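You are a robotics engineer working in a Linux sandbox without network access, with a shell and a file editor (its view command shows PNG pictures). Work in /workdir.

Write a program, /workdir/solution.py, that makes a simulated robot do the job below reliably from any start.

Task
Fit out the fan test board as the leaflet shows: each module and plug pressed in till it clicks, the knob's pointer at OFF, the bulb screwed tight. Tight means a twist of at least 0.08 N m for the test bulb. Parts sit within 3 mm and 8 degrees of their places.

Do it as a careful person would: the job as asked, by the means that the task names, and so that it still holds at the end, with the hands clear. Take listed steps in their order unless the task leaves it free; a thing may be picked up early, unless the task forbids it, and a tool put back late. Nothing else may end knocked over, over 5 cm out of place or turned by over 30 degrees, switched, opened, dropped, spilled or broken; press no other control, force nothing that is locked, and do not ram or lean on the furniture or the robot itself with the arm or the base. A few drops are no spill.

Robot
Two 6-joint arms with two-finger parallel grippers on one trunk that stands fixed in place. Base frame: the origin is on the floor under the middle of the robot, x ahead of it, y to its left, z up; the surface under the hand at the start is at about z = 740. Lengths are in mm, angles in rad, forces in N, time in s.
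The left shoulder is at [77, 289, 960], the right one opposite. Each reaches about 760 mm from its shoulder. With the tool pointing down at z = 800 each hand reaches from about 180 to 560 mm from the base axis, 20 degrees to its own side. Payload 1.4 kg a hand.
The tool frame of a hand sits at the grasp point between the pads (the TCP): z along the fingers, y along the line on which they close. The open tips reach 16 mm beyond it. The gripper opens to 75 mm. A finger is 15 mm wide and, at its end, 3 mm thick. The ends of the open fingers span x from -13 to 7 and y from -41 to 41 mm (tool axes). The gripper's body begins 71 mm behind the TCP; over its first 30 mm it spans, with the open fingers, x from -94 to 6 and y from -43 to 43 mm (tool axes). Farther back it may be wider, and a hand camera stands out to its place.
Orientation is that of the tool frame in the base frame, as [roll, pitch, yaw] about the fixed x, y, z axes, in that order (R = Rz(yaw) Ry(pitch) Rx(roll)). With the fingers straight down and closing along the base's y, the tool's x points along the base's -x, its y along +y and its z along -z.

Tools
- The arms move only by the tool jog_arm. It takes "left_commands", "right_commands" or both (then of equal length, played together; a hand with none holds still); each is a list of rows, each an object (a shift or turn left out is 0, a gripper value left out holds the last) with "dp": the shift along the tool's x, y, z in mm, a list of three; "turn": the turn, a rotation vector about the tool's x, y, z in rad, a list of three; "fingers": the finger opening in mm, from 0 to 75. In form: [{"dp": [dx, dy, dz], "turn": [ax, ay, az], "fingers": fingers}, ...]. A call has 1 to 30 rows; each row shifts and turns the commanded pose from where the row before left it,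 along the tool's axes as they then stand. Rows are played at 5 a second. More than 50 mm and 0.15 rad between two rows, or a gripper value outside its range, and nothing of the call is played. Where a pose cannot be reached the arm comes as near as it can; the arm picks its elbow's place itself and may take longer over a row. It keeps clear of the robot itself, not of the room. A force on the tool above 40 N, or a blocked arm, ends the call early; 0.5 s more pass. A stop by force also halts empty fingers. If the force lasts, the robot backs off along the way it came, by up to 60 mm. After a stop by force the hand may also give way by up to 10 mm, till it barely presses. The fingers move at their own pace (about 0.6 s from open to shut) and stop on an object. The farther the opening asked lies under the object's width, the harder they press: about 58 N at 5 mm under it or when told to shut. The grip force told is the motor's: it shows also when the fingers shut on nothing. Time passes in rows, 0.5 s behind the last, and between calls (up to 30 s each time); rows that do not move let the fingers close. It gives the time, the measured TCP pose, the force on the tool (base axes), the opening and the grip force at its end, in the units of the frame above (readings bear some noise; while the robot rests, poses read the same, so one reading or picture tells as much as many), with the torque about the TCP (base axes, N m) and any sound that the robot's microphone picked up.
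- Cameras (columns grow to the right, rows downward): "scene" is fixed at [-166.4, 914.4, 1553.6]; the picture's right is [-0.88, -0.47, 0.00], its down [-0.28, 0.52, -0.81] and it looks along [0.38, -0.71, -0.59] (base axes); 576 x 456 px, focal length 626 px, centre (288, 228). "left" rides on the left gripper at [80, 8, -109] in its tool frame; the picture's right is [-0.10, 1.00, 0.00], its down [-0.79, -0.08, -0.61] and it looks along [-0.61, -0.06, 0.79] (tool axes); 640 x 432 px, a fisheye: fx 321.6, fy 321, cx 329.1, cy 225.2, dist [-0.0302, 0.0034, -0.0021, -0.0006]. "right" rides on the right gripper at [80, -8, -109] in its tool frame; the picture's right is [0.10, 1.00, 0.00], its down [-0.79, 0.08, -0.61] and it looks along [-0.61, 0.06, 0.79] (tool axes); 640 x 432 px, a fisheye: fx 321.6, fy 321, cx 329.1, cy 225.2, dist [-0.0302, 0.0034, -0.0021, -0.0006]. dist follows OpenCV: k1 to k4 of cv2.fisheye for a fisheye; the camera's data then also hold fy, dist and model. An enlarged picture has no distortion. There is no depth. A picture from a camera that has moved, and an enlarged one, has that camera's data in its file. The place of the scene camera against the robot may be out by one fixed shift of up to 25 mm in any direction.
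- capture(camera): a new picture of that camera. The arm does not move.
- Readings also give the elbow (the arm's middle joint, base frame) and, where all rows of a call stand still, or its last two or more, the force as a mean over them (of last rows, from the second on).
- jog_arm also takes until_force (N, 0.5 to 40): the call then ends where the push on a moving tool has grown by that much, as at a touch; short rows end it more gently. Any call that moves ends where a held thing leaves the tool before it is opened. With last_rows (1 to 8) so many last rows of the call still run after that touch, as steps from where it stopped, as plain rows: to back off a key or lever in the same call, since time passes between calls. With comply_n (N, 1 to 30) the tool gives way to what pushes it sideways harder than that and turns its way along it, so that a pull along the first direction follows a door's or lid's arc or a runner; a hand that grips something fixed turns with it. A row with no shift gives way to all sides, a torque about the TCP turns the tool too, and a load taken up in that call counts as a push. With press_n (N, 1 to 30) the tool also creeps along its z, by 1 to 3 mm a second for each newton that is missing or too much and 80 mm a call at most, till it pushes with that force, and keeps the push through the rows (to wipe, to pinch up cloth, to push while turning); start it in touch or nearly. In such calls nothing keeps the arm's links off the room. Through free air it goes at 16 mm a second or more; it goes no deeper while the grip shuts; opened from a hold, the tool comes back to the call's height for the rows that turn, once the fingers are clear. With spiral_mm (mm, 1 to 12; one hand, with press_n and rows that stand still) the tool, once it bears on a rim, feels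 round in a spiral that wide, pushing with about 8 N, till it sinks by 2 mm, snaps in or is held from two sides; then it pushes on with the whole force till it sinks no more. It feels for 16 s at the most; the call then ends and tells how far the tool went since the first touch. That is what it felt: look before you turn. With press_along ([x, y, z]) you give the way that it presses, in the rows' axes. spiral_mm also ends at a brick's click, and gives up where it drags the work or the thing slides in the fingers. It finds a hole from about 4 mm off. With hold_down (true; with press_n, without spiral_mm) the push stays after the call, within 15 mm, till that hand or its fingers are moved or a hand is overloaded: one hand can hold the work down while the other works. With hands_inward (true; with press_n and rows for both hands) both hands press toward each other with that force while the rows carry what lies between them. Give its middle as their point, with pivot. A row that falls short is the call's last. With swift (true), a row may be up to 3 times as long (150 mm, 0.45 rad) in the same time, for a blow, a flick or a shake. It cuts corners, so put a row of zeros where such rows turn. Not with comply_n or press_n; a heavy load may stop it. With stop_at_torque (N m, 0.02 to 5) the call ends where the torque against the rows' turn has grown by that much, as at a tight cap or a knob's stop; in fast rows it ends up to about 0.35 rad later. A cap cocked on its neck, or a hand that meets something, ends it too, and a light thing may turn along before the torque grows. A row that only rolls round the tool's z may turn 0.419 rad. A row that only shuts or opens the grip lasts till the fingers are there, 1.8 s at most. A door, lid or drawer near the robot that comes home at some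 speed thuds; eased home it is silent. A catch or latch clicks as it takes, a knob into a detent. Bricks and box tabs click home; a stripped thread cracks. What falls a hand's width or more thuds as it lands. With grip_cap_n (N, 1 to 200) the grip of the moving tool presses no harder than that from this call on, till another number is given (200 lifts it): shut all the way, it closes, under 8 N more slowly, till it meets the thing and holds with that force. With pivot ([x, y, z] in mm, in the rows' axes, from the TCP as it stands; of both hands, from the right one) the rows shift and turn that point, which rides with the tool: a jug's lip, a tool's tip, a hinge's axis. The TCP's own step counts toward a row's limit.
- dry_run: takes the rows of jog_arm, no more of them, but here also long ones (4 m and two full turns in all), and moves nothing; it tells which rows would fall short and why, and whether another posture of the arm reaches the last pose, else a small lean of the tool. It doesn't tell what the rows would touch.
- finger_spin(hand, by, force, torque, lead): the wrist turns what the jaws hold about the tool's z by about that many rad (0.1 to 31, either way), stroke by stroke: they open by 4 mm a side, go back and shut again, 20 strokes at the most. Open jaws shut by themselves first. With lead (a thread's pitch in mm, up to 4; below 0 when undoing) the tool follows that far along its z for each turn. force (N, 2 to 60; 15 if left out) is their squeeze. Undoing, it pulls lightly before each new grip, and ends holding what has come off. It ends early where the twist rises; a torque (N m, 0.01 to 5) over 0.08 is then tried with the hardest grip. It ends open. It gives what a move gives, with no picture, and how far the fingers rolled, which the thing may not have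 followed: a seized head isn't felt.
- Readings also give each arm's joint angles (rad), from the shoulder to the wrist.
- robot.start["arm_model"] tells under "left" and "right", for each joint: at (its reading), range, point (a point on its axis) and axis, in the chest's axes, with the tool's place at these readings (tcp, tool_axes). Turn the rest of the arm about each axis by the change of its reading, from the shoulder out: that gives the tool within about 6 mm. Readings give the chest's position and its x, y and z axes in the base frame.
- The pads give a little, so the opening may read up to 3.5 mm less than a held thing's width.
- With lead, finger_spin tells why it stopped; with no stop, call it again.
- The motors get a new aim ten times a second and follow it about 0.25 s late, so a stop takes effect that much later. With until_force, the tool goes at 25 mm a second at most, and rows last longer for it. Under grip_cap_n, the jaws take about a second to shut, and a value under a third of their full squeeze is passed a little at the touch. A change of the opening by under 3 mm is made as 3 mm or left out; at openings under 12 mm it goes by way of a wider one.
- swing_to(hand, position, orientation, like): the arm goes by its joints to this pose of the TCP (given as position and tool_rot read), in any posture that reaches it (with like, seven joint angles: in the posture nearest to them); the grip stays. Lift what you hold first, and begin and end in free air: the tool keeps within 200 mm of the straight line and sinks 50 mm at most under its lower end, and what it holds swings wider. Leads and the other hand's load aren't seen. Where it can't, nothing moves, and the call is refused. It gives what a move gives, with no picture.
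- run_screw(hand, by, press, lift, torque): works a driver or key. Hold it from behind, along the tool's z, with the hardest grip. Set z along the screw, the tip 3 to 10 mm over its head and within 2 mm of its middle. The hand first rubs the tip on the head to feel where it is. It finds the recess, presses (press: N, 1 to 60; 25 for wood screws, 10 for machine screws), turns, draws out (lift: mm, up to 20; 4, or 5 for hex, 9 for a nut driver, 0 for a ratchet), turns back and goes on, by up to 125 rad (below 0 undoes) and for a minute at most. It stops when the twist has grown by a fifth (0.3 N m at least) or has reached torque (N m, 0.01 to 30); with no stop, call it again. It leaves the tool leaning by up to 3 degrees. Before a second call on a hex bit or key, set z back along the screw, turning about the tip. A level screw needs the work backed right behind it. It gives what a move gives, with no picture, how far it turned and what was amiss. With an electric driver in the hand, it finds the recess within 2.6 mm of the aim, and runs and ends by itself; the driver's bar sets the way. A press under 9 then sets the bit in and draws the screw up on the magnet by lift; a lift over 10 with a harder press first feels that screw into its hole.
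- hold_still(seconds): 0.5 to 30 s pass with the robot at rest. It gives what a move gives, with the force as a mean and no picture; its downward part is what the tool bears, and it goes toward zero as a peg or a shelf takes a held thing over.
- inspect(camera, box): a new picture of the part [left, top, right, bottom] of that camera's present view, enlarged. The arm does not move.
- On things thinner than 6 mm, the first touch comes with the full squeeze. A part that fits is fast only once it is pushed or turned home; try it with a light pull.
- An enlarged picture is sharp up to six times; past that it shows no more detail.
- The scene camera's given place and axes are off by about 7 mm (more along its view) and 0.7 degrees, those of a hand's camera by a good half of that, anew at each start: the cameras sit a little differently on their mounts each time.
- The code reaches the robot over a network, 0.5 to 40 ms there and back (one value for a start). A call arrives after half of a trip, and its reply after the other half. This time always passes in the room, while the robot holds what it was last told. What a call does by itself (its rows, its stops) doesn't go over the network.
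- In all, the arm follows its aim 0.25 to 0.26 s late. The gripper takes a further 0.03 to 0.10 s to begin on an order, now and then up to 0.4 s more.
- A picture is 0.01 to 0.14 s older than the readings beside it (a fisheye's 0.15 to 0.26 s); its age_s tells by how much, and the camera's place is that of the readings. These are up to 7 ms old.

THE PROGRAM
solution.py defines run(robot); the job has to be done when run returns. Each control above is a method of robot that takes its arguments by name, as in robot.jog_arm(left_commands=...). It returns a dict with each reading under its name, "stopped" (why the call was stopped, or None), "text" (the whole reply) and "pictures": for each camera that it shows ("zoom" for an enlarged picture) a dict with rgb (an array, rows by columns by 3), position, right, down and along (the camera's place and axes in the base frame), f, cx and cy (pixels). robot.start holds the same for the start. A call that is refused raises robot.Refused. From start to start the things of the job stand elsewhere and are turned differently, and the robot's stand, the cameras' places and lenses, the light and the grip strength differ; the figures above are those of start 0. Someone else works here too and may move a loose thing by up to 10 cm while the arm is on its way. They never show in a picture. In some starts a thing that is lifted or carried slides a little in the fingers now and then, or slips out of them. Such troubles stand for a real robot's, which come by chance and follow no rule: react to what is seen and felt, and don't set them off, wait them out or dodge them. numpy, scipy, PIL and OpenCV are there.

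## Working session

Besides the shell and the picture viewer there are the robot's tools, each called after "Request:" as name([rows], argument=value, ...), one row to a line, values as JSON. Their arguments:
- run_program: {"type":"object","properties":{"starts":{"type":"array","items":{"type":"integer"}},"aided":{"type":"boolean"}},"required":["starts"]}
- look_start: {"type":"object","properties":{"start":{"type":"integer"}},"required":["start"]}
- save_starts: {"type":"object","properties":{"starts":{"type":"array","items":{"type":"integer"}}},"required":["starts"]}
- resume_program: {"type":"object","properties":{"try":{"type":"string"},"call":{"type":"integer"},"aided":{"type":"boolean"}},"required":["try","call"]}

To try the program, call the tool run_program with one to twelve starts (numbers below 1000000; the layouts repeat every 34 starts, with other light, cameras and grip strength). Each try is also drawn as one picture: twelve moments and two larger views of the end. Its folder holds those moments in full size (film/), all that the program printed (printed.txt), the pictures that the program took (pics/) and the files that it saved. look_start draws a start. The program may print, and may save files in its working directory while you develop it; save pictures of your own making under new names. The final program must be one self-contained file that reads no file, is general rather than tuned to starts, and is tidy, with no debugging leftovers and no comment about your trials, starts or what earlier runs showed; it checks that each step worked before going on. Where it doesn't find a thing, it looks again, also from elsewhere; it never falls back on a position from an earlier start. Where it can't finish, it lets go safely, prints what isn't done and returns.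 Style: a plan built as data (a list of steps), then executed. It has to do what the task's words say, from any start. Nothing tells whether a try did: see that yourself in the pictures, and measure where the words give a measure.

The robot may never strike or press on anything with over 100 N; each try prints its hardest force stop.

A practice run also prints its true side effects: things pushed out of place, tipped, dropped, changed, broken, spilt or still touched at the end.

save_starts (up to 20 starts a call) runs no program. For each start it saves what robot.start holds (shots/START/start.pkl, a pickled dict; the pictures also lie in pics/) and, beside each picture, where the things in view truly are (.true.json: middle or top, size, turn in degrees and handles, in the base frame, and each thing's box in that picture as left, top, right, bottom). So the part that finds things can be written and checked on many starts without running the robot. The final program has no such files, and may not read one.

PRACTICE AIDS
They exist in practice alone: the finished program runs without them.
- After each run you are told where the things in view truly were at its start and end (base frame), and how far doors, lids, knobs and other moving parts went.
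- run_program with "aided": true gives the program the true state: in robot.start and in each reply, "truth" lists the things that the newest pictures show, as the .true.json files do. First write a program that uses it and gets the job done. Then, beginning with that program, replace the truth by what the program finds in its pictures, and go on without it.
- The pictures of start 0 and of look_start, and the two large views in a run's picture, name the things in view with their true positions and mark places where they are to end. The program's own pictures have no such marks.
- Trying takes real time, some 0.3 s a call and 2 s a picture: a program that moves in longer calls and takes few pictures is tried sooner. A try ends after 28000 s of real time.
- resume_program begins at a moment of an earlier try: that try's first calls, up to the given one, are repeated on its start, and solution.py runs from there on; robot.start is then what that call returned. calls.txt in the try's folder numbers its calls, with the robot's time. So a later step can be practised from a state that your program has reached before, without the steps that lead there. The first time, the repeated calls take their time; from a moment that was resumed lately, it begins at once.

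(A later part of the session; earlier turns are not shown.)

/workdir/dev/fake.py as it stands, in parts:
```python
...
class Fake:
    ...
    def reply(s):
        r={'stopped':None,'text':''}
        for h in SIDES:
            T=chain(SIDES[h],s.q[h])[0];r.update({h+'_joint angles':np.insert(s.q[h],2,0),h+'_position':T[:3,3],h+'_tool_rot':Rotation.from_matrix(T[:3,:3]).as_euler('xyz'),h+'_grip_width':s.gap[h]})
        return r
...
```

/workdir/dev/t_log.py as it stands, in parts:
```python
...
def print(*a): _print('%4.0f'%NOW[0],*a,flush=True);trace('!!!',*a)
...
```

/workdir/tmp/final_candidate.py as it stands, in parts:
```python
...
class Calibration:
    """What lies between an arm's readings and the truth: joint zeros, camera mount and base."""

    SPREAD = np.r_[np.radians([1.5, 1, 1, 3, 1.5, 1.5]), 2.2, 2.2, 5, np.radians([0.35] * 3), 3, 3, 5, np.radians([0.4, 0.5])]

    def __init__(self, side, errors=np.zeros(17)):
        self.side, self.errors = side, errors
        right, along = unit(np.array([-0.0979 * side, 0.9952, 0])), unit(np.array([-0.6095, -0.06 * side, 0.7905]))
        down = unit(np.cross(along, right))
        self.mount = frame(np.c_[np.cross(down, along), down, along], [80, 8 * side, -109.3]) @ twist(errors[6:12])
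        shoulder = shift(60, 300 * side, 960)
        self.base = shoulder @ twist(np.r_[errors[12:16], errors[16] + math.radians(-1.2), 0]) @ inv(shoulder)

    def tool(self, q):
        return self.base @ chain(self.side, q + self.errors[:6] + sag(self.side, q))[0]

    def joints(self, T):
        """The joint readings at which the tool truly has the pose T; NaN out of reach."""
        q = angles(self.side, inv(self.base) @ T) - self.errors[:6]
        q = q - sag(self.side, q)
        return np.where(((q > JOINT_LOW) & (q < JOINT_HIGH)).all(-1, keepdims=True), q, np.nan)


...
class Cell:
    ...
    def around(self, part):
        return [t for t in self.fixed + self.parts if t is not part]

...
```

```bash
cd /workdir && cat src/50_arm.py src/77_fit.py
```

```text
# ---------------------------------------------------------------- moving an arm

JOINT_DRAG = np.radians([0.55, 0.66, 0.3, 1.15, 1.25, 0.9])
LOAD_DRAG = np.radians([0, 0.105, 0.13, 0.2, 0.2, 0])
LOAD_DROOP = np.radians([0, 0.028, 0.035, 0, 0, 0])
JOINT_STICK = np.radians([0.3, 0.2, 0.15, 0.8, 0.6, 0.6])
NUDGE_GAIN = np.array([0.65, 1, 1, 0.52, 0.48, 0.5])
JOINT_LAG = np.array([0.06, 0.06, 0.06, 0.15, 0.15, 0.15])
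JOINT_SPRING = np.array([80, 80, 80, 10, 10, 10])
GEAR_PLAY = np.radians([0.18, 0, 0, 0, 0, 0])
ROW_TIME, ROW_GRAIN = 0.2, np.repeat([0.1, 1e-4], 3)


class Trouble(Exception):
    """A step didn't go as it should."""


class Arm:
    """One arm with its hand and camera. Poses are true ones, joint angles are as they read at ease."""

    def __init__(self, robot, hand):
        self.robot, self.hand, self.side = robot, hand, SIDES[hand]
        self.model = Calibration(self.side)
        self.lens, self.white = robot.start["pictures"][hand], np.ones(3)
        self.q = self.command = self.read(robot.start)
        self.flank, self.more_drag, self.more_droop = np.zeros((3, 6))
        self.stick = np.array([JOINT_STICK, JOINT_STICK])
        self.gap, self.reply = robot.start[hand + "_grip_width"], robot.start
        self.told = chain(self.side, self.q)[0]
        self.part, self.held, self.first_held = None, np.eye(4), None
        self.pinched, self.strikes, self.clicks = 0.0, 0, 0

    def read(self, reply):
        """The joint angles that agree best with the joint and the tool readings."""
        q = np.delete(np.array(reply[self.hand + "_joint angles"], float), 2)
        told = frame(Rotation.from_euler("xyz", reply[self.hand + "_tool_rot"]).as_matrix(), reply[self.hand + "_position"])
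        weights = np.array([3.3] * 3 + [1100] * 3)
        J = jacobian(self.side, q) * weights[:, None]
        return q + np.linalg.solve(J.T @ J + np.eye(6) * 1700 ** 2, J.T @ (offset(chain(self.side, q)[0], told) * weights))

    def note(self, reply, idle=False):
        """Takes in a reply. Motors that pull read ahead of their links; idle joints are known to have stayed."""
        q = self.read(reply)
        lead = self.command - self.holding(q)
        q = q - GEAR_PLAY * np.tanh(lead / math.radians(0.16)) - GEAR_GIVE * JOINT_SPRING * lead
        self.q = np.where(idle & (abs(q - self.q) < math.radians(0.15)), self.q, q)
        self.gap, self.reply = reply[self.hand + "_grip_width"], reply
        self.listen(reply)
        if self.part:
            self.part.pose = self.tool @ self.held

    def listen(self, reply):
        """Counts the parts that are heard to snap in, less those that pop out again."""
        sounds = str(reply.get("heard"))
        self.clicks += sounds.count("snap") - sounds.count("pop")

    @property
    def tool(self):
        return self.model.tool(self.q)

    @property
    def slipped(self):
        return self.part is not None and self.gap < self.pinched - 7

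    @property
    def doubt(self):
        """How much farther off things may seem than they are, as a nearly straight arm lies short of its readings."""
        points = chain(self.side, self.q)[1]
        return 12 * stretch(self.q) * unit(points[3] - points[1])

    def slopes(self, point):
        """How a point of the tool's frame shifts, and the tool turns, with each joint."""
        return jacobian(self.side, self.q + self.model.errors[:6], point)

    def drag(self, q):
        """How far each joint trails its command."""
        return JOINT_DRAG + LOAD_DRAG * abs(load(self.side, q))

    def holding(self, q):
        """The command under which the joints rest at q with no pull either way."""
        weight = 8e-9 * self.part.shape.volume if self.part else 0
        return q - LOAD_DROOP * load(self.side, q) - self.more_droop + weight * jacobian(self.side, q, (0, 0, 20))[..., 2, :] / JOINT_SPRING

    def pushing(self, q, force, point=(0, 0, 8)):
        """The command under which the tool, held at q, presses down with force N through a point of its frame."""
        levers = jacobian(self.side, q + self.model.errors[:6], point)[..., 2, :] / 1000
        return self.holding(q) - force * levers * (1 / JOINT_SPRING + GEAR_GIVE)

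    def resting(self, q, way):
        """The command that holds q with the play taken up on the flank that the last motion, which went this way, has left."""
        self.flank = np.where(abs(way) > 0.5, np.sign(way), self.flank)
        return self.holding(q) + 1.9 * GEAR_PLAY * self.flank

    def reach(self, T):
        q = self.model.joints(T)
        if np.isnan(q).any():
            raise Trouble("out of reach")
        return q

    def row(self, pose):
        """The row that takes the robot's commanded pose to pose. The robot rounds it, which mustn't add up."""
        step = (twist_of(inv(self.told) @ pose) / ROW_GRAIN).round() * ROW_GRAIN
        self.told = self.told @ twist(step)
        return {"dp": step[:3].tolist(), "turn": step[3:].tolist()}

    def send(self, commands, fingers=None, idle=False, **options):
        """Plays joint commands, a row each, or more where a row would be too long."""
        commands = np.array([self.command, *commands])
        poses = chain(self.side, commands)[0]
        steps = twist_of(inv(poses[:-1]) @ poses[1:])
        counts = 1 + np.maximum(norm(steps[:, :3]) / 43, norm(steps[:, 3:]) / 0.13).astype(int)
        commands = np.vstack([np.linspace(a, b, n + 1)[1:] for a, b, n in zip(commands, commands[1:], counts)])
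        for batch in np.array_split(commands, math.ceil(len(commands) / 30)):
            rows = [self.row(pose) for pose in chain(self.side, batch)[0]]
            if fingers is not None:
                rows[0]["fingers"] = float(fingers)
            reply = self.robot.jog_arm(**{self.hand + "_commands": rows}, **options)
            fault = reply["stopped"] or ("out of reach" in reply["text"] and "it can't go there")
            self.command = self.holding(self.read(reply)) if fault else batch[-1]
            self.note(reply, idle)
            if fault:
                self.anchor()
                raise Trouble(f"the {self.hand} arm was stopped: {fault}")
            if self.slipped:
                raise Trouble(f"the {self.part.kind} has slipped out")

    def anchor(self):
        """Sets the robot's commanded pose, which rows only shift and turn, to a known one where the arm is."""
        self.command = self.holding(self.q)
        T = chain(self.side, self.command)[0]
        position, angles = T[:3, 3].round(1), Rotation.from_matrix(T[:3, :3]).as_euler("xyz").round(4)
        self.told = frame(Rotation.from_euler("xyz", angles).as_matrix(), position)
        with suppress(self.robot.Refused):
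            self.note(self.robot.swing_to(hand=self.hand, position=position.tolist(), orientation=angles.tolist(),
                                          like=np.insert(self.command, 2, 0).tolist()))

    def follow(self, path, speed, fingers=None, force=0):
        """Runs along joint angles that are given closely, leading the joints by their friction and lag, and pressing down with force N."""
        poses = chain(self.side, path)[0]
        steps = twist_of(inv(poses[:-1]) @ poses[1:])
        length = np.r_[0, np.cumsum(np.max([norm(steps[:, :3]), 330 * norm(steps[:, 3:]), 260 * abs(np.diff(path, axis=0)).max(1)], 0))]
        count = 3 + int(length[-1] / (speed * ROW_TIME))
        strides = np.minimum(np.minimum(np.arange(count), np.arange(count)[::-1]) + 0.7, 3)
        marks = np.r_[0, np.cumsum(strides)] / strides.sum() * length[-1]
        path = np.array([np.interp(marks, length, column) for column in path.T]).T
        rate = np.diff(path, axis=0) / ROW_TIME
        way = np.tanh(np.diff(path, axis=0) / strides[:, None] * strides.sum() / math.radians(0.2))
        commands = self.pushing(path[1:], force) + way * (self.drag(path[1:]) + self.more_drag)
        commands[:-1] += (rate[:-1] + rate[1:]) / 2 * JOINT_LAG
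        self.send([*commands, commands[-1], self.resting(path[-1], way[-1])], fingers)
        if speed > 35 and not force:
            self.learn(way[-1] * (abs(way[-1]) > 0.9), path[-1], 0.2)

    def glide(self, goal, speed=60.0, fingers=None):
        """Moves the tool straight to the pose goal."""
        self.follow(self.reach(between(self.tool, goal, np.linspace(0, 1, 12))), speed, fingers)

    def learn(self, way, goal, rate):
        """Takes a shortfall in free air as a sign of more friction, or of a pull against that way."""
        short = rate / 2 * np.clip(way * (goal - self.q), -0.006, 0.006)
        self.more_drag = np.clip(self.more_drag + short, -0.3 * JOINT_DRAG - 0.002, 0.4 * JOINT_DRAG + 0.002)
        self.more_droop = np.clip(self.more_droop - way * short, -0.005, 0.005)

    def nudge(self, step):
        """Turns joints by small angles against their friction: shoulder and elbow by a steady pull, the others by a pulse."""
        way, before = np.sign(step) * (abs(step) > math.radians(0.04)), self.q
        entries, steady = ((way > 0) * 1, np.arange(6)), (way != 0) & (NUDGE_GAIN == 1)
        kick = self.holding(before) + way * (self.drag(before) + self.stick[entries] + abs(step) / NUDGE_GAIN)
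        pull, kick = np.where(steady, kick, self.resting(before, 0 * way)), np.where(way != 0, kick, self.resting(before, 0 * way))
        self.send([pull] * (2 if steady.any() else 0) + [kick] + [self.resting(before + way * abs(step), way)] * 2, idle=way == 0)
        moved = way * (self.q - before)
        lesson = np.clip(0.5 * (abs(step) - moved) / NUDGE_GAIN + 0.002 * (moved < 0.0006), -0.006, 0.006)
        self.stick[entries] = np.clip(self.stick[entries] + abs(way) * lesson, JOINT_STICK - 0.01, JOINT_STICK + 0.018)

    def settle(self, goal, held=np.eye(4), mm=(0.7, 0.7, 1.2), degrees=(1, 1, 0.8), tries=6, slant=(0, 0)):
        """Nudges the arm till the frame held, given in the tool's, is at goal within mm and degrees along the base's axes.

        With slant, the goal shifts sideways by so much for each mm that the frame is too high.
        """
        weights = np.diag(1 / np.r_[mm, np.radians(degrees)])
        weights[:2, 2] = -np.divide(slant, mm[:2])
        for attempt in range(tries + 1):
            off = weights @ offset(self.tool @ held, goal)
            if abs(off).max() < 1 or attempt == tries:
                return abs(off).max()
            J = weights @ self.slopes(held[:3, 3])
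            for joints in ([3], [4], [3, 4], [3, 4, 5], [0, 3, 4, 5], [1, 3, 4, 5], [2, 3, 4, 5], [0, 1, 3, 4, 5], range(6)):
                step = np.zeros(6)
                step[joints] = np.linalg.solve(J[:, joints].T @ J[:, joints] + np.eye(len(joints)) * 30 ** 2, J[:, joints].T @ off)
                if abs(off - J @ step).max() < 0.7:
                    break
            self.nudge(step)

    def grip(self, opening, force=200):
        self.send([self.command], np.clip(opening, 0, 75), grip_cap_n=force)

    def shoot(self, points):
        """An enlarged picture that takes in the points, as far as the camera sees them. A nearly straight arm is slow to come to rest."""
        if stretch(self.q) > 0.15:
            self.note(self.robot.hold_still(seconds=1))
        c = apply(inv(self.tool @ self.model.mount), points)
        aside = np.minimum(np.arctan2(norm(c[:, :2]), c[:, 2]), 0.8)
        uv = unit(c[:, :2]) * (aside * self.lens["f"])[:, None] + [self.lens["cx"], self.lens["cy"]]
        size = np.array(self.lens["rgb"].shape[1::-1])
        low = np.clip(uv.min(0), 0, size - 40)
        box = np.r_[low, np.clip(uv.max(0), low + 40, size)].round().astype(int)
        reply = self.robot.inspect(camera=self.hand, box=box.tolist())
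        self.listen(reply)
        return View(reply["pictures"]["zoom"], self.tool @ self.model.mount, finger_covers(self.tool, self.gap, 1.0), self.white)


def lazy_route(nodes, passable):
    """The shortest way from the first node to the second, trying only the links that it would take."""
    cost, tried = cdist(nodes * [1.6, 1.6, 1.2, 1, 1, 1], nodes * [1.6, 1.6, 1.2, 1, 1, 1]) + 0.5, set()
    for _ in range(150):
        before = dijkstra(cost, indices=1, return_predecessors=True)[1]
        if before[0] < 0:
            break
        way = [0]
        while way[-1] != 1:
            way.append(before[way[-1]])
        for a, b in zip(way, way[1:]):
            if (a, b) not in tried and not passable(nodes[a], nodes[b]):
                cost[a, b] = cost[b, a] = 0
                break
            tried.add((a, b))
        else:
            return way
    return None


# ---------------------------------------------------------------- pressing in and screwing

TIGHT = 1.5 * 0.08


def press(arm, pose, aim, force):
    """Leans on the held part, which is at pose, straight down with force N; then eases off, or the robot would take the arm for blocked."""
    q = arm.reach(pose @ inv(aim))
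    rest, full = arm.holding(q), arm.pushing(q, force, aim[:3, 3])
    arm.send([(arm.command + full) / 2, full, full, full, rest + (full - rest) * 0.1 / max(abs(full - rest).max(), 0.1)])


def land(arm, rim, aim):
    """Lets the held part down by the shoulder alone, which keeps it on its line, and tells whether it went in.

    The bulb finds its own way, and is held lightly, or its thread would lever the holder loose.
    """
    if arm.part.kind == "bulb":
        arm.grip(arm.gap - 14, 5)
        arm.follow(arm.reach(between(arm.tool, shift(z=-7.5) @ rim @ inv(aim), np.linspace(0, 1, 8))), 8, force=1)
        trace("eased", deg6(offset(rim, arm.tool @ aim)))  #dev
        if (rim - arm.tool @ aim)[2, 3] > 4:
            return True
        arm.grip(arm.gap - 14, squeeze(arm.part))
    else:
        arm.nudge(np.eye(6)[1] * ((arm.tool @ aim - rim)[2, 3] + 2.5) / -arm.slopes(aim[:3, 3])[2, 1])
    for force in (7, 13):
        press(arm, shift(z=-1) @ arm.tool @ aim, aim, force)
        trace("leaned", deg6(offset(rim, arm.tool @ aim)))  #dev
        if (rim - arm.tool @ aim)[2, 3] > 2.5:
            return True
    return False


def enter(cell, arm, seat):
    """Lines the held part up over its seat and starts it in."""
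    part, watching, misses = arm.part, False, 0
    loose = np.array([1, 1, 1, 1, 1, 1 if LOOKS[part.kind][1] else 0.15])
    for _ in range(20):
        goals, costs = seatings(cell, arm, seat)
        if np.isinf(costs).all():
            return
        rim = shift(z=seat.depth) @ goals[np.argmin(costs + 0.4 * norm(turn_of(goals[:, :3, :3] @ part.pose[:3, :3].T)))]
        off = offset(part.pose, rim) * loose
        if norm(off[:2]) > 15 or norm(off[3:]) > 0.2:
            cell.park(cell.other(arm))
            cell.travel(arm, arm.reach(shift(z=20) @ rim @ inv(arm.held)))
            watching = False
        if not watching and (part.kind == "capacitor" or misses > 1):
            watching = watch(cell, arm)
        aim = sight(cell, arm, watching)
        if in_seat(part, seat):
            arm.held = aim
            return
        sweep = arm.slopes(aim[:3, 3])[:3, 1]
        low = shift(*(4 * sweep / sweep[2])) @ rim
        off = offset(part.pose, low) * loose
        trace("seen", deg6(-off))  #dev
        if norm(off[:2]) > 15 or norm(off[3:]) > 0.2:
            continue
        if norm(off[:2]) > 5 or norm(off[3:]) > 0.08:
            arm.glide(shift(z=max(-off[2], 3)) @ low @ inv(aim), 40)
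        far = norm(off[:3]) > 4 or norm(off[3:]) > 0.05
        if far:
            arm.glide(low @ inv(aim), 40)
        before = arm.tool @ aim
        worst = arm.settle(low, aim, (0.35, 0.35, 2.2), (1.5, 1.5, 0.7 / loose[5]), 4, sweep[:2] / sweep[2])
        trace("settled %.1f" % worst, deg6(offset(low, arm.tool @ aim)))  #dev
        if far or norm(offset(before, arm.tool @ aim)[:2]) > 1.5 or worst > 1.7:
            continue
        if land(arm, rim, aim):
            arm.held = aim
            part.pose = arm.tool @ aim
            return
        misses += 1
        arm.send([arm.holding(arm.q)])
        sight(cell, arm, watching)  #dev
        trace("missed", deg6(offset(rim, part.pose)))  #dev
        arm.glide(shift(z=6) @ arm.tool, 35)
        if misses == 6:
            break
    raise Trouble(f"the {part.kind} won't enter")


def grip_seated(cell, part, seat, grip, force):
    """Grips a part that stands in its seat; gives how high that is, and the seat's pose as the arm reads it."""
    arm = grip.arm
    if np.isinf(grip.cost):
        raise Trouble(f"no grip on the {part.kind} in its seat")
    if norm(offset(arm.tool, seat.pose @ grip.tool) * [1, 1, 0.5, 100, 100, 100]) > 20:
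        cell.park(cell.other(arm))
        hover(cell, Thing(part.kind, shift(z=(part.pose - seat.pose)[2, 3]) @ seat.pose), grip)
    height, reading = measure_seated(cell, arm, part, seat)
    heart = apply(grip.tool, [0, 0, 10])[2] * UP
    part.pose = reading @ frame(p=apply(part.pose, heart) - apply(seat.pose, heart)) @ seat.pose
    close_on(part, grip, force)
    return height, reading @ seat.pose


def press_home(cell, part, seat):
    """Presses a part that is in its seat till it clicks, and lets go. Where the click or the depth is amiss, the camera has to decide."""
    for attempt in range(3):
        arm = cell.holder(part)
        if not arm:
            prospects = Prospects(cell, part, seat)
            grip = prospects.grip(prospects.seated + prospects.costs + np.where(prospects.widths < WIDE, 0, 5))
            arm = grip.arm
            grip_seated(cell, part, seat, grip, 200)
        goal, aim = nearest_twin(part, seat), arm.held
        arm.glide(goal @ inv(aim), 35)
        for force in (13, 20, 25, 29, 33):
            if cell.clicks < cell.due:
                with suppress(Trouble):
                    press(arm, goal, aim, force)
                trace("F", force, deg6(offset(goal, arm.tool @ aim)), cell.clicks - cell.due, arm.reply["stopped"] or "")  #dev
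                if force == 20 and cell.clicks < cell.due and (part.pose - goal)[2, 3] > seat.depth - 4.5:
                    arm.send([arm.holding(arm.q)])
                    arm.glide(shift(z=12) @ arm.tool, 35)
                    raise Trouble(f"the {part.kind} is caught on the rim")
        height = (part.pose - goal)[2, 3]
        arm.send([arm.holding(arm.reach(shift(z=height * (height > 3.2)) @ goal @ inv(aim)))] * 2)
        clicked, height = cell.clicks >= cell.due, (part.pose - goal)[2, 3]
        home = clicked and height < 3.2
        if not home:
            with suppress(Trouble):
                height = measure_seated(cell, arm, part, seat)[0]
            home = height < (2 if clicked else 0.8 * attempt if attempt else -np.inf)
        release(cell, arm)
        cell.park(cell.other(arm))
        withdraw(arm)
        if home:
            cell.due = cell.clicks
            return
        trace("!!! not home", clicked, height)  #dev
        cell.due = max(cell.due, cell.clicks + 1)
    raise Trouble(f"the {part.kind} hasn't clicked home, and stands {height:.1f} mm high")


def stroke(cell, arm, part, axis, force, bite=80):
    """Turns the gripped bulb clockwise about the upright line through axis, so many degrees at a go, till the room ends or the bulb holds back.

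    Lets go; gives the way back, and the twist that the wrist's lag shows.
    """
    path = frame(p=axis) @ frame(rz(np.radians(np.arange(0, -81, -5)))) @ frame(p=-axis) @ arm.tool
    free = np.isfinite(grip_costs(cell.around(part), arm, path, arm.gap + 8, 1, 2))
    path, done, off = (shift(z=-0.04 * np.arange(len(path))) @ path)[:np.r_[free, False].argmin()], 0, np.zeros(6)
    arm.part = None
    while done < len(path) - 1 and off[5] * JOINT_SPRING[5] < TIGHT and norm(off[:2]) < 3.5:
        arm.follow(arm.reach(path[done:done + bite // 5 + 1]), 75, force=force)
        done = min(done + bite // 5, len(path) - 1)
        off = offset(path[done], arm.tool)
        trace("stroke", 5 * done, deg6(off), cell.clicks - cell.due)  #dev
    arm.grip(arm.gap + 15)
    return path[done::-1], off[5] * JOINT_SPRING[5]


def screw_tight(cell, part, seat):
    """Turns the bulb that is in its holder till it goes no deeper and has twice borne a tight twist.

    The grip is light, so that the fingers slip before the holder comes loose, and grows only if they slip too soon.
    """
    arm, heights, turned, force, borne = cell.holder(part), [], [0], 6, 0
    if arm:
        cell.park(cell.other(arm))
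        stroke(cell, arm, part, seat.pose[:3, 3], 5)
        withdraw(arm)
    grip = Prospects(cell, part, seat).screwing_grip()
    arm, grip = grip.arm, grip._replace(tool=grip.tool @ shift(x=3.5))
    for _ in range(40):
        height, place = grip_seated(cell, part, seat, grip, force)
        heights.append(height)
        stalled = max(turned[-1] - angle for before, angle in zip(heights, turned) if before - height < 0.15 + 0.002 * (turned[-1] - angle))
        if height < 2 and stalled > 35 and (borne >= 2 or force > 15):
            release(cell, arm)
            return withdraw(arm)
        lean = (place - part.pose)[:3, 3] * [1, 1, 0]
        if norm(lean) > 0.8:
            arm.settle(frame(p=lean) @ arm.tool, mm=(0.5, 0.5, 3), degrees=(2.5, 2.5, 4), tries=4)
        back, torque = stroke(cell, arm, part, place[:3, 3], 5 if height > 5 else 1, 80 if height > 2.4 else 20)
        borne += height < 2 and torque >= TIGHT
        force = min(force + 2 * (stalled > 35 and torque < TIGHT), 16)
        turned.append(turned[-1] + 5 * len(back) - 5)
        if len(back) > 1:
            arm.follow(arm.reach(back), 140)
    raise Trouble("the bulb doesn't come tight")
```

```bash
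cd /workdir && sed -n 80,100p src/65_plan.py; grep -n "reply" dev/t_*.py | grep -v "^dev/t_x\|t_log" | cut -c1-160
```

```text
                and min(apart(a, radii, b[0, -links:], radii[-links:]).min() for a, b in ((mine, theirs), (theirs, mine))) > 25):
            return poses[k]
    return None


class Prospects:
    """What it costs to get a part into its seat from each way of holding it: at once, by the other hand, or by way of the table."""

    def __init__(self, cell, part, seat):
        self.cell, self.part, self.seat, self.things = cell, part, seat, cell.around(part)
        self.tools, self.widths, self.costs, bearings = grasps(part.kind)
        self.seated = np.array([grip_costs(self.things, arm, seat.pose @ self.tools, self.widths, seat.depth) for arm in cell.arms])
        order = LOOKS[part.kind][1] or bearings
        self.ends = np.tile(self.seated.reshape(2, order, -1).min(1), order)

    def grip(self, totals):
        a, g = np.unravel_index(totals.argmin(), totals.shape)
        return Grip(totals[a, g], self.cell.arms[a], self.tools[g], self.widths[g], UP, self.part.pose @ self.tools[g])

    def screwing_grip(self):
        """The grip on the seated part from which a hand can best turn it clockwise."""
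dev/t_resume.py:12:        last=[x for x in L['calls'] if x['hand']==a.hand and x['reply']['time_s']<=t+.2][-1];a.q=last['q']
```

```bash
cd /workdir && cat > dev/_e.py <<'EOF'
from dev.ed import *
sub('src/50_arm.py','''        self.gap, self.reply = robot.start[hand + "_grip_width"], robot.start
''','''        self.gap = robot.start[hand + "_grip_width"]
''')
sub('src/50_arm.py','''        self.gap, self.reply = reply[self.hand + "_grip_width"], reply
''','''        self.gap = reply[self.hand + "_grip_width"]
        self.reply = reply  #dev
''')
sub('src/65_plan.py','self.cell, self.part, self.seat, self.things = cell, part, seat, cell.around(part)','self.cell, self.part, self.things = cell, part, cell.around(part)')
sub('src/35_kinematics.py',"What lies between an arm's readings and the truth:","What lies between an arm's readings and where it really is:")
EOF
python3 -m dev._e; python3 final.py tmp/final_candidate.py && ./build.sh dev/t_log.py && ./snap.sh run041
```

```text
unused top []
unused methods Shape []
unused methods Thing []
unused methods View []
unused methods Calibration []
unused methods Trouble []
unused methods Arm []
unused methods Cell []
unused methods Prospects []
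attrs never read []
2517 lines; longest 158
```

Request:
run_program(starts=[45,52,55,56,57,58,59,60,61,62])

```text
start 45: the program ran to its end; ended at 1480 s after 845 calls; force stops 0; side effects: none; picture: runs/041_start45/film.png
truly, at the start (base frame, mm): bulb holder middle [489.0, 231.0, 763.0], turned -121.0 degrees; capacitor socket middle [390.0, 305.0, 753.0], turned -85.0 degrees; two-pin socket middle [266.0, 61.0, 753.0], turned 117.0 degrees; three-pin socket middle [290.0, 254.0, 753.0], turned -89.0 degrees; main switch middle [290.0, -173.0, 755.0], turned -15.0 degrees; fuse base middle [280.0, 118.0, 753.0], turned -88.0 degrees; pilot lamp middle [317.0, -326.0, 756.0], turned -145.0 degrees; rocker switch middle [261.0, -22.0, 755.0], turned -53.0 degrees; rocker switch middle [329.0, 43.0, 755.0], turned 29.0 degrees; rocker switch middle [269.0, -97.0, 755.0], turned 11.0 degrees; fan regulator middle [223.0, 263.0, 759.0], turned 75.0 degrees; test bulb middle [467.0, -293.0, 782.0], turned -100.0 degrees; fuse carrier middle [554.0, -297.0, 749.0], turned 91.0 degrees; regulator knob middle [395.0, -146.0, 749.0], turned -125.0 degrees; test capacitor middle [452.0, -363.0, 752.0], turned -76.0 degrees; test capacitor middle [238.0, -342.0, 752.0], turned 6.0 degrees
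truly, at the end (base frame, mm): bulb holder middle [461.0, 132.0, 787.0], turned -90.0 degrees; capacitor socket middle [461.0, 52.0, 778.0], turned -90.0 degrees; two-pin socket middle [461.0, -24.0, 778.0], turned 90.0 degrees; three-pin socket middle [461.0, -88.0, 778.0], turned -90.0 degrees; main switch middle [391.0, 144.0, 779.0], turned 90.0 degrees; fuse base middle [391.0, 108.0, 778.0], turned -90.0 degrees; pilot lamp middle [391.0, 72.0, 780.0], turned -90.0 degrees; rocker switch middle [391.0, 32.0, 779.0], turned -90.0 degrees; rocker switch middle [391.0, -30.0, 779.0], turned 90.0 degrees; rocker switch middle [391.0, 1.0, 779.0], turned 90.0 degrees; fan regulator middle [391.0, -88.0, 783.0], turned -90.0 degrees; test bulb middle [461.0, 132.0, 828.0], turned -97.0 degrees; fuse carrier middle [391.0, 108.0, 795.0], turned 90.0 degrees; regulator knob middle [391.0, -88.0, 801.0], turned -90.0 degrees; test capacitor middle [461.0, 33.0, 807.0], turned -90.0 degrees; test capacitor middle [461.0, 71.0, 807.0], turned -90.0 degrees
1330 neon tester: the fingers can't get round the neon tester
1474 All parts are fitted.
1480 cpu 90 rss 334 clicks 17

start 52: the program ran to its end; ended at 1759 s after 1051 calls; force stops 1, the hardest at 40 N; side effects: none; picture: runs/041_start52/film.png
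truly, at the start (base frame, mm): bulb holder middle [449.0, 303.0, 763.0], turned -23.0 degrees; capacitor socket middle [647.0, 294.0, 753.0], turned -118.0 degrees; two-pin socket middle [335.0, 35.0, 753.0], turned -65.0 degrees; three-pin socket middle [351.0, 191.0, 753.0], turned -168.0 degrees; main switch middle [345.0, 95.0, 755.0], turned 114.0 degrees; fuse base middle [546.0, 304.0, 753.0], turned 144.0 degrees; pilot lamp middle [584.0, -7.0, 756.0], turned 165.0 degrees; rocker switch middle [486.0, 229.0, 755.0], turned 138.0 degrees; rocker switch middle [272.0, 72.0, 755.0], turned 164.0 degrees; rocker switch middle [415.0, 196.0, 755.0], turned 18.0 degrees; fan regulator middle [296.0, 308.0, 759.0], turned 117.0 degrees; test bulb middle [518.0, -406.0, 759.0], turned 171.0 degrees; fuse carrier middle [324.0, -173.0, 749.0], turned -155.0 degrees; regulator knob middle [343.0, -323.0, 749.0], turned 77.0 degrees; test capacitor middle [261.0, -249.0, 752.0], turned 18.0 degrees; test capacitor middle [339.0, -24.0, 752.0], turned 169.0 degrees
truly, at the end (base frame, mm): bulb holder middle [511.0, 132.0, 787.0], turned -90.0 degrees; capacitor socket middle [511.0, 52.0, 778.0], turned -90.0 degrees; two-pin socket middle [511.0, -24.0, 778.0], turned -90.0 degrees; three-pin socket middle [511.0, -88.0, 778.0], turned -90.0 degrees; main switch middle [441.0, 144.0, 779.0], turned 90.0 degrees; fuse base middle [441.0, 108.0, 778.0], turned 90.0 degrees; pilot lamp middle [441.0, 72.0, 780.0], turned 90.0 degrees; rocker switch middle [441.0, -30.0, 779.0], turned 90.0 degrees; rocker switch middle [441.0, 32.0, 779.0], turned -90.0 degrees; rocker switch middle [441.0, 1.0, 780.0], turned 90.0 degrees; fan regulator middle [441.0, -88.0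, 783.0], turned -90.0 degrees; test bulb middle [511.0, 132.0, 828.0], turned 84.0 degrees; fuse carrier middle [441.0, 108.0, 795.0], turned -90.0 degrees; regulator knob middle [441.0, -88.0, 801.0], turned -88.0 degrees; test capacitor middle [511.0, 71.0, 807.0], turned -90.0 degrees; test capacitor middle [511.0, 33.0, 807.0], turned -90.0 degrees
 252 capacitor socket: the fingers can't get round the capacitor socket
 275 capacitor socket: the fingers can't get round the capacitor socket
 299 capacitor socket: the left arm was stopped: stopped in row 6 (left hand): the held thing left the tool; the commanded pose is now the measured one
1386 capacitor: the capacitor isn't where it was
1754 All parts are fitted.
1759 cpu 93 rss 333 clicks 17

start 55: the program ran to its end; ended at 1481 s after 842 calls; force stops 0; side effects: none; picture: runs/041_start55/film.png
truly, at the start (base frame, mm): bulb holder middle [505.0, 184.0, 763.0], turned 174.0 degrees; capacitor socket middle [262.0, 215.0, 753.0], turned 4.0 degrees; two-pin socket middle [216.0, -353.0, 753.0], turned -89.0 degrees; three-pin socket middle [525.0, 110.0, 753.0], turned 71.0 degrees; main switch middle [219.0, -191.0, 755.0], turned 150.0 degrees; fuse base middle [417.0, 157.0, 753.0], turned -5.0 degrees; pilot lamp middle [314.0, -308.0, 756.0], turned 164.0 degrees; rocker switch middle [205.0, 66.0, 755.0], turned -2.0 degrees; rocker switch middle [292.0, -48.0, 755.0], turned 81.0 degrees; rocker switch middle [215.0, -266.0, 755.0], turned -127.0 degrees; fan regulator middle [272.0, 74.0, 759.0], turned 15.0 degrees; test bulb middle [600.0, -362.0, 776.0], turned -51.0 degrees; fuse carrier middle [327.0, -398.0, 749.0], turned -164.0 degrees; regulator knob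 middle [283.0, -426.0, 749.0], turned -78.0 degrees; test capacitor middle [232.0, -432.0, 752.0], turned 3.0 degrees; test capacitor middle [211.0, -109.0, 752.0], turned -153.0 degrees
truly, at the end (base frame, mm): bulb holder middle [461.0, 32.0, 787.0], turned 90.0 degrees; capacitor socket middle [461.0, -48.0, 777.0], turned 90.0 degrees; two-pin socket middle [461.0, -124.0, 778.0], turned -90.0 degrees; three-pin socket middle [461.0, -188.0, 778.0], turned -90.0 degrees; main switch middle [391.0, 44.0, 779.0], turned 90.0 degrees; fuse base middle [391.0, 8.0, 778.0], turned -90.0 degrees; pilot lamp middle [391.0, -28.0, 780.0], turned -90.0 degrees; rocker switch middle [391.0, -68.0, 779.0], turned -90.0 degrees; rocker switch middle [391.0, -130.0, 779.0], turned 90.0 degrees; rocker switch middle [391.0, -99.0, 779.0], turned -90.0 degrees; fan regulator middle [391.0, -188.0, 783.0], turned -90.0 degrees; test bulb middle [461.0, 32.0, 828.0], turned -55.0 degrees; fuse carrier middle [391.0, 8.0, 795.0], turned -90.0 degrees; regulator knob middle [391.0, -188.0, 801.0], turned -89.0 degrees; test capacitor middle [461.0, -66.0, 807.0], turned -90.0 degrees; test capacitor middle [461.0, -28.0, 807.0], turned 90.0 degrees
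 293 two-pin socket: the right arm was stopped: it can't go there
 308 two-pin socket: the right arm was stopped: it can't go there
 594 rocker switch: the left arm was stopped: it can't go there
1476 All parts are fitted.
1482 cpu 73 rss 341 clicks 17

start 56: the program ran to its end; ended at 1799 s after 1105 calls; force stops 1, the hardest at 40 N; side effects: none; picture: runs/041_start56/film.png
truly, at the start (base frame, mm): bulb holder middle [592.0, 339.0, 763.0], turned -53.0 degrees; capacitor socket middle [377.0, 207.0, 753.0], turned -62.0 degrees; two-pin socket middle [454.0, -236.0, 753.0], turned -101.0 degrees; three-pin socket middle [679.0, 162.0, 753.0], turned -92.0 degrees; main switch middle [454.0, 142.0, 755.0], turned -110.0 degrees; fuse base middle [437.0, -159.0, 753.0], turned 94.0 degrees; pilot lamp middle [461.0, -85.0, 756.0], turned 149.0 degrees; rocker switch middle [394.0, -84.0, 755.0], turned -84.0 degrees; rocker switch middle [684.0, 253.0, 755.0], turned -176.0 degrees; rocker switch middle [371.0, 24.0, 755.0], turned -12.0 degrees; fan regulator middle [463.0, 284.0, 759.0], turned -17.0 degrees; test bulb middle [691.0, -243.0, 776.0], turned 49.0 degrees; fuse carrier middle [514.0, -316.0, 749.0], turned 47.0 degrees; regulator knob middle [543.0, -395.0, 749.0], turned 30.0 degrees; test capacitor middle [363.0, -245.0, 752.0], turned -157.0 degrees; test capacitor middle [520.0, -107.0, 758.0], turned 90.0 degrees
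truly, at the end (base frame, mm): bulb holder middle [611.0, 182.0, 787.0], turned -91.0 degrees; capacitor socket middle [611.0, 102.0, 778.0], turned -90.0 degrees; two-pin socket middle [611.0, 26.0, 778.0], turned -90.0 degrees; three-pin socket middle [611.0, -38.0, 778.0], turned -90.0 degrees; main switch middle [541.0, 194.0, 779.0], turned -90.0 degrees; fuse base middle [541.0, 158.0, 778.0], turned 90.0 degrees; pilot lamp middle [541.0, 122.0, 780.0], turned 90.0 degrees; rocker switch middle [541.0, 51.0, 780.0], turned -90.0 degrees; rocker switch middle [541.0, 20.0, 779.0], turned 90.0 degrees; rocker switch middle [541.0, 82.0, 779.0], turned 90.0 degrees; fan regulator middle [541.0, -38.0, 783.0], turned -90.0 degrees; test bulb middle [611.0, 182.0, 828.0], turned -160.0 degrees; fuse carrier middle [541.0, 158.0, 795.0], turned 90.0 degrees; regulator knob middle [541.0, -38.0, 801.0], turned -90.0 degrees; test capacitor middle [611.0, 121.0, 807.0], turned -90.0 degrees; test capacitor middle [611.0, 83.0, 807.0], turned 90.0 degrees
 247 capacitor socket: the fingers can't get round the capacitor socket
 266 capacitor socket: the fingers can't get round the capacitor socket
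 440 three-pin socket: the fingers can't get round the three-pin socket
1568 capacitor: the capacitor isn't where it was
1794 All parts are fitted.
1799 cpu 86 rss 418 clicks 17

start 57: the program ran to its end; ended at 1983 s after 1237 calls; force stops 0; side effects: none; picture: runs/041_start57/film.png
truly, at the start (base frame, mm): bulb holder middle [465.0, 283.0, 763.0], turned -61.0 degrees; capacitor socket middle [661.0, 282.0, 753.0], turned 150.0 degrees; two-pin socket middle [397.0, -377.0, 753.0], turned 93.0 degrees; three-pin socket middle [388.0, 223.0, 753.0], turned 169.0 degrees; main switch middle [535.0, 179.0, 755.0], turned -127.0 degrees; fuse base middle [370.0, -43.0, 753.0], turned 175.0 degrees; pilot lamp middle [360.0, -138.0, 756.0], turned 111.0 degrees; rocker switch middle [363.0, 132.0, 755.0], turned 104.0 degrees; rocker switch middle [628.0, -13.0, 755.0], turned 143.0 degrees; rocker switch middle [312.0, -350.0, 755.0], turned 134.0 degrees; fan regulator middle [375.0, 293.0, 759.0], turned -98.0 degrees; test bulb middle [643.0, -345.0, 776.0], turned -147.0 degrees; fuse carrier middle [473.0, -198.0, 749.0], turned -35.0 degrees; regulator knob middle [370.0, -302.0, 749.0], turned -33.0 degrees; test capacitor middle [429.0, -112.0, 752.0], turned -87.0 degrees; test capacitor middle [633.0, -418.0, 752.0], turned -97.0 degrees
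truly, at the end (base frame, mm): bulb holder middle [561.0, 82.0, 787.0], turned -90.0 degrees; capacitor socket middle [561.0, 2.0, 778.0], turned 90.0 degrees; two-pin socket middle [561.0, -74.0, 778.0], turned 90.0 degrees; three-pin socket middle [561.0, -138.0, 778.0], turned -90.0 degrees; main switch middle [491.0, 94.0, 779.0], turned -90.0 degrees; fuse base middle [491.0, 58.0, 778.0], turned 90.0 degrees; pilot lamp middle [491.0, 22.0, 780.0], turned 90.0 degrees; rocker switch middle [491.0, -49.0, 780.0], turned 90.0 degrees; rocker switch middle [491.0, -80.0, 779.0], turned -90.0 degrees; rocker switch middle [491.0, -18.0, 780.0], turned 90.0 degrees; fan regulator middle [491.0, -138.0, 783.0], turned -90.0 degrees; test bulb middle [561.0, 82.0, 828.0], turned -84.0 degrees; fuse carrier middle [491.0, 58.0, 795.0], turned -90.0 degrees; regulator knob middle [491.0, -138.0, 801.0], turned -90.0 degrees; test capacitor middle [561.0, 21.0, 807.0], turned -90.0 degrees; test capacitor middle [561.0, -17.0, 807.0], turned -90.0 degrees
 383 capacitor socket: out of reach
 385 capacitor socket: out of reach
 606 capacitor socket: the capacitor socket won't enter
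1038 rocker switch: the rocker switch isn't seen in the fingers
1599 capacitor: the fingers can't get round the capacitor
1978 All parts are fitted.
1983 cpu 196 rss 401 clicks 17

start 58: the program ran to its end; ended at 1419 s after 817 calls; force stops 0; side effects: none; picture: runs/041_start58/film.png
truly, at the start (base frame, mm): bulb holder middle [693.0, 209.0, 763.0], turned -125.0 degrees; capacitor socket middle [499.0, 208.0, 753.0], turned -171.0 degrees; two-pin socket middle [359.0, -288.0, 753.0], turned -52.0 degrees; three-pin socket middle [342.0, 77.0, 753.0], turned -135.0 degrees; main switch middle [287.0, -183.0, 755.0], turned 14.0 degrees; fuse base middle [562.0, 127.0, 753.0], turned -29.0 degrees; pilot lamp middle [249.0, -270.0, 756.0], turned 132.0 degrees; rocker switch middle [422.0, 129.0, 755.0], turned 136.0 degrees; rocker switch middle [253.0, 50.0, 755.0], turned 51.0 degrees; rocker switch middle [287.0, -423.0, 755.0], turned -153.0 degrees; fan regulator middle [398.0, 249.0, 759.0], turned -58.0 degrees; test bulb middle [369.0, -222.0, 776.0], turned 3.0 degrees; fuse carrier middle [316.0, -72.0, 749.0], turned 174.0 degrees; regulator knob middle [340.0, -380.0, 749.0], turned -108.0 degrees; test capacitor middle [368.0, -457.0, 752.0], turned -143.0 degrees; test capacitor middle [496.0, -515.0, 752.0], turned -13.0 degrees
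truly, at the end (base frame, mm): bulb holder middle [511.0, 32.0, 787.0], turned -90.0 degrees; capacitor socket middle [511.0, -48.0, 778.0], turned 90.0 degrees; two-pin socket middle [511.0, -124.0, 778.0], turned -90.0 degrees; three-pin socket middle [511.0, -188.0, 778.0], turned -90.0 degrees; main switch middle [441.0, 44.0, 779.0], turned -90.0 degrees; fuse base middle [441.0, 8.0, 778.0], turned -90.0 degrees; pilot lamp middle [441.0, -28.0, 780.0], turned -90.0 degrees; rocker switch middle [441.0, -130.0, 779.0], turned 91.0 degrees; rocker switch middle [441.0, -68.0, 779.0], turned 90.0 degrees; rocker switch middle [441.0, -99.0, 780.0], turned -90.0 degrees; fan regulator middle [441.0, -188.0, 783.0], turned -90.0 degrees; test bulb middle [511.0, 32.0, 828.0], turned -6.0 degrees; fuse carrier middle [441.0, 8.0, 795.0], turned -90.0 degrees; regulator knob middle [441.0, -188.0, 801.0], turned -90.0 degrees; test capacitor middle [511.0, -29.0, 807.0], turned -90.0 degrees; test capacitor middle [511.0, -67.0, 807.0], turned -90.0 degrees
1415 All parts are fitted.
1420 cpu 79 rss 393 clicks 17

start 59: the program ran to its end; ended at 1490 s after 852 calls; force stops 0; side effects: none; picture: runs/041_start59/film.png
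truly, at the start (base frame, mm): bulb holder middle [493.0, 327.0, 763.0], turned -32.0 degrees; capacitor socket middle [606.0, 333.0, 753.0], turned -154.0 degrees; two-pin socket middle [386.0, -14.0, 753.0], turned 147.0 degrees; three-pin socket middle [372.0, 383.0, 753.0], turned 146.0 degrees; main switch middle [331.0, 297.0, 755.0], turned 168.0 degrees; fuse base middle [614.0, 174.0, 753.0], turned -1.0 degrees; pilot lamp middle [408.0, -289.0, 756.0], turned 49.0 degrees; rocker switch middle [410.0, 307.0, 755.0], turned 29.0 degrees; rocker switch middle [348.0, -71.0, 755.0], turned -84.0 degrees; rocker switch middle [416.0, -90.0, 755.0], turned 23.0 degrees; fan regulator middle [383.0, 192.0, 759.0], turned -142.0 degrees; test bulb middle [622.0, -36.0, 776.0], turned 135.0 degrees; fuse carrier middle [515.0, -344.0, 749.0], turned -142.0 degrees; regulator knob middle [416.0, -179.0, 749.0], turned -46.0 degrees; test capacitor middle [405.0, 115.0, 752.0], turned -93.0 degrees; test capacitor middle [666.0, -197.0, 752.0], turned 134.0 degrees
truly, at the end (base frame, mm): bulb holder middle [561.0, 182.0, 787.0], turned -90.0 degrees; capacitor socket middle [561.0, 102.0, 778.0], turned 90.0 degrees; two-pin socket middle [561.0, 26.0, 778.0], turned -90.0 degrees; three-pin socket middle [561.0, -38.0, 778.0], turned -90.0 degrees; main switch middle [491.0, 194.0, 779.0], turned 90.0 degrees; fuse base middle [491.0, 158.0, 778.0], turned -90.0 degrees; pilot lamp middle [491.0, 122.0, 780.0], turned 90.0 degrees; rocker switch middle [491.0, 51.0, 780.0], turned -90.0 degrees; rocker switch middle [491.0, 82.0, 779.0], turned -90.0 degrees; rocker switch middle [491.0, 20.0, 779.0], turned 90.0 degrees; fan regulator middle [491.0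, -38.0, 783.0], turned -90.0 degrees; test bulb middle [561.0, 182.0, 828.0], turned 134.0 degrees; fuse carrier middle [491.0, 158.0, 795.0], turned 90.0 degrees; regulator knob middle [491.0, -38.0, 801.0], turned -91.0 degrees; test capacitor middle [561.0, 121.0, 807.0], turned -90.0 degrees; test capacitor middle [561.0, 83.0, 807.0], turned 90.0 degrees
1485 All parts are fitted.
1490 cpu 102 rss 333 clicks 17

start 60: the program ran to its end; ended at 1735 s after 965 calls; force stops 0; side effects: none; picture: runs/041_start60/film.png
truly, at the start (base frame, mm): bulb holder middle [746.0, 287.0, 763.0], turned 74.0 degrees; capacitor socket middle [500.0, 288.0, 753.0], turned 15.0 degrees; two-pin socket middle [376.0, -373.0, 753.0], turned -118.0 degrees; three-pin socket middle [393.0, 205.0, 753.0], turned -143.0 degrees; main switch middle [347.0, -58.0, 755.0], turned -32.0 degrees; fuse base middle [395.0, -161.0, 753.0], turned -38.0 degrees; pilot lamp middle [386.0, -237.0, 756.0], turned 156.0 degrees; rocker switch middle [440.0, -52.0, 755.0], turned 28.0 degrees; rocker switch middle [590.0, 205.0, 755.0], turned 15.0 degrees; rocker switch middle [675.0, -2.0, 755.0], turned -50.0 degrees; fan regulator middle [480.0, 205.0, 759.0], turned 49.0 degrees; test bulb middle [746.0, -261.0, 776.0], turned -31.0 degrees; fuse carrier middle [457.0, 10.0, 749.0], turned -31.0 degrees; regulator knob middle [394.0, -473.0, 749.0], turned -36.0 degrees; test capacitor middle [696.0, -398.0, 752.0], turned -121.0 degrees; test capacitor middle [576.0, -220.0, 752.0], turned 79.0 degrees
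truly, at the end (base frame, mm): bulb holder middle [611.0, 82.0, 787.0], turned 90.0 degrees; capacitor socket middle [611.0, 2.0, 778.0], turned -90.0 degrees; two-pin socket middle [611.0, -74.0, 778.0], turned -90.0 degrees; three-pin socket middle [611.0, -138.0, 778.0], turned -90.0 degrees; main switch middle [541.0, 94.0, 779.0], turned 90.0 degrees; fuse base middle [541.0, 58.0, 778.0], turned -90.0 degrees; pilot lamp middle [541.0, 22.0, 780.0], turned -91.0 degrees; rocker switch middle [541.0, -49.0, 779.0], turned 90.0 degrees; rocker switch middle [541.0, -80.0, 779.0], turned -90.0 degrees; rocker switch middle [541.0, -18.0, 779.0], turned -90.0 degrees; fan regulator middle [541.0, -138.0, 783.0], turned -90.0 degrees; test bulb middle [611.0, 82.0, 828.0], turned -25.0 degrees; fuse carrier middle [541.0, 58.0, 795.0], turned 90.0 degrees; regulator knob middle [541.0, -138.0, 801.0], turned -90.0 degrees; test capacitor middle [611.0, -17.0, 807.0], turned 90.0 degrees; test capacitor middle [611.0, 21.0, 807.0], turned -90.0 degrees
1731 All parts are fitted.
1735 cpu 227 rss 425 clicks 17

start 61: the program ran to its end; ended at 1714 s after 1038 calls; force stops 0; side effects: none; picture: runs/041_start61/film.png
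truly, at the start (base frame, mm): bulb holder middle [530.0, 359.0, 763.0], turned 59.0 degrees; capacitor socket middle [394.0, 273.0, 753.0], turned -79.0 degrees; two-pin socket middle [386.0, -96.0, 753.0], turned -98.0 degrees; three-pin socket middle [415.0, 402.0, 753.0], turned -165.0 degrees; main switch middle [358.0, -13.0, 755.0], turned -5.0 degrees; fuse base middle [287.0, 252.0, 753.0], turned 154.0 degrees; pilot lamp middle [345.0, -167.0, 756.0], turned -174.0 degrees; rocker switch middle [289.0, 44.0, 755.0], turned -136.0 degrees; rocker switch middle [338.0, -257.0, 755.0], turned 100.0 degrees; rocker switch middle [288.0, -176.0, 755.0], turned -115.0 degrees; fan regulator middle [358.0, 162.0, 759.0], turned -25.0 degrees; test bulb middle [684.0, -291.0, 776.0], turned -102.0 degrees; fuse carrier middle [423.0, -359.0, 749.0], turned -137.0 degrees; regulator knob middle [329.0, -343.0, 749.0], turned 122.0 degrees; test capacitor middle [491.0, -363.0, 752.0], turned -54.0 degrees; test capacitor middle [598.0, -250.0, 752.0], turned -124.0 degrees
truly, at the end (base frame, mm): bulb holder middle [511.0, 182.0, 787.0], turned 90.0 degrees; capacitor socket middle [511.0, 102.0, 778.0], turned -90.0 degrees; two-pin socket middle [511.0, 26.0, 778.0], turned -90.0 degrees; three-pin socket middle [511.0, -38.0, 778.0], turned -90.0 degrees; main switch middle [441.0, 194.0, 779.0], turned -90.0 degrees; fuse base middle [441.0, 158.0, 778.0], turned 90.0 degrees; pilot lamp middle [441.0, 122.0, 780.0], turned -90.0 degrees; rocker switch middle [441.0, 51.0, 779.0], turned 90.0 degrees; rocker switch middle [441.0, 20.0, 779.0], turned -90.0 degrees; rocker switch middle [441.0, 82.0, 779.0], turned -90.0 degrees; fan regulator middle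 [441.0, -38.0, 783.0], turned -90.0 degrees; test bulb middle [511.0, 182.0, 828.0], turned -58.0 degrees; fuse carrier middle [441.0, 158.0, 795.0], turned 90.0 degrees; regulator knob middle [441.0, -38.0, 801.0], turned -88.0 degrees; test capacitor middle [511.0, 121.0, 807.0], turned -90.0 degrees; test capacitor middle [511.0, 83.0, 807.0], turned 90.0 degrees
 933 bulb: the fingers can't get round the bulb
1298 capacitor: the capacitor isn't where it was
1709 All parts are fitted.
1714 cpu 114 rss 385 clicks 17

start 62: the program ran to its end; ended at 1546 s after 873 calls; force stops 0; side effects: none; picture: runs/041_start62/film.png
truly, at the start (base frame, mm): bulb holder middle [328.0, 225.0, 763.0], turned 151.0 degrees; capacitor socket middle [725.0, 360.0, 753.0], turned 158.0 degrees; two-pin socket middle [327.0, -37.0, 753.0], turned 3.0 degrees; three-pin socket middle [408.0, 378.0, 753.0], turned 3.0 degrees; main switch middle [408.0, 305.0, 755.0], turned 26.0 degrees; fuse base middle [618.0, 359.0, 753.0], turned -25.0 degrees; pilot lamp middle [382.0, -309.0, 756.0], turned -93.0 degrees; rocker switch middle [414.0, -61.0, 755.0], turned -92.0 degrees; rocker switch middle [634.0, 74.0, 755.0], turned -1.0 degrees; rocker switch middle [341.0, 73.0, 755.0], turned 63.0 degrees; fan regulator middle [609.0, 255.0, 759.0], turned 87.0 degrees; test bulb middle [654.0, -200.0, 759.0], turned -64.0 degrees; fuse carrier middle [422.0, 90.0, 749.0], turned -107.0 degrees; regulator knob middle [407.0, -8.0, 749.0], turned -31.0 degrees; test capacitor middle [462.0, -365.0, 752.0], turned 29.0 degrees; test capacitor middle [410.0, -197.0, 752.0], turned -92.0 degrees
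truly, at the end (base frame, mm): bulb holder middle [561.0, 182.0, 787.0], turned 90.0 degrees; capacitor socket middle [561.0, 102.0, 778.0], turned -90.0 degrees; two-pin socket middle [561.0, 26.0, 778.0], turned 90.0 degrees; three-pin socket middle [561.0, -38.0, 778.0], turned -90.0 degrees; main switch middle [491.0, 194.0, 780.0], turned 90.0 degrees; fuse base middle [491.0, 158.0, 778.0], turned -90.0 degrees; pilot lamp middle [491.0, 122.0, 780.0], turned 90.0 degrees; rocker switch middle [491.0, 51.0, 779.0], turned -90.0 degrees; rocker switch middle [491.0, 20.0, 779.0], turned -90.0 degrees; rocker switch middle [491.0, 82.0, 780.0], turned 90.0 degrees; fan regulator middle [491.0, -38.0, 783.0], turned -90.0 degrees; test bulb middle [561.0, 182.0, 828.0], turned -82.0 degrees; fuse carrier middle [491.0, 158.0, 795.0], turned -90.0 degrees; regulator knob middle [491.0, -38.0, 801.0], turned -90.0 degrees; test capacitor middle [561.0, 83.0, 807.0], turned 90.0 degrees; test capacitor middle [561.0, 121.0, 807.0], turned 90.0 degrees
 817 bulb: out of reach
1541 All parts are fitted.
1546 cpu 108 rss 402 clicks 17
```

```bash
cd /workdir; cat dev/e1.py; python3 -m dev.e1 041; python3 -c "
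from PIL import Image; print(Image.open('/workdir/tmp/m.png').size)"
```

```text
"""end views of a run, cropped on the board"""
import sys,glob,cv2,numpy as np
ims=[]
for d in sorted(glob.glob('/workdir/runs/%s_start*'%sys.argv[1]),key=lambda d:int(d.split('start')[-1])):
    im=cv2.imread(sorted(glob.glob(d+'/film/*.png'))[-1]);f=im.astype(float)
    blue=((f[...,0]>f[...,2]+45)&(f[...,0]>f[...,1]+25)).astype(np.float32);v,u=np.unravel_index(cv2.blur(blue,(21,11)).argmax(),blue.shape)
    M=np.float32([[3,0,190-3*u],[0,3,110-3*v]]);c=cv2.warpAffine(im,M,(460,280),flags=cv2.INTER_CUBIC)
    cv2.putText(c,d.split('start')[-1],(5,25),0,.8,(0,0,255),2);ims.append(c)
while len(ims)%4: ims.append(0*ims[0])
cv2.imwrite('/workdir/tmp/m.png',np.vstack([np.hstack(ims[k:k+4]) for k in range(0,len(ims),4)]))
(1840, 840)
```

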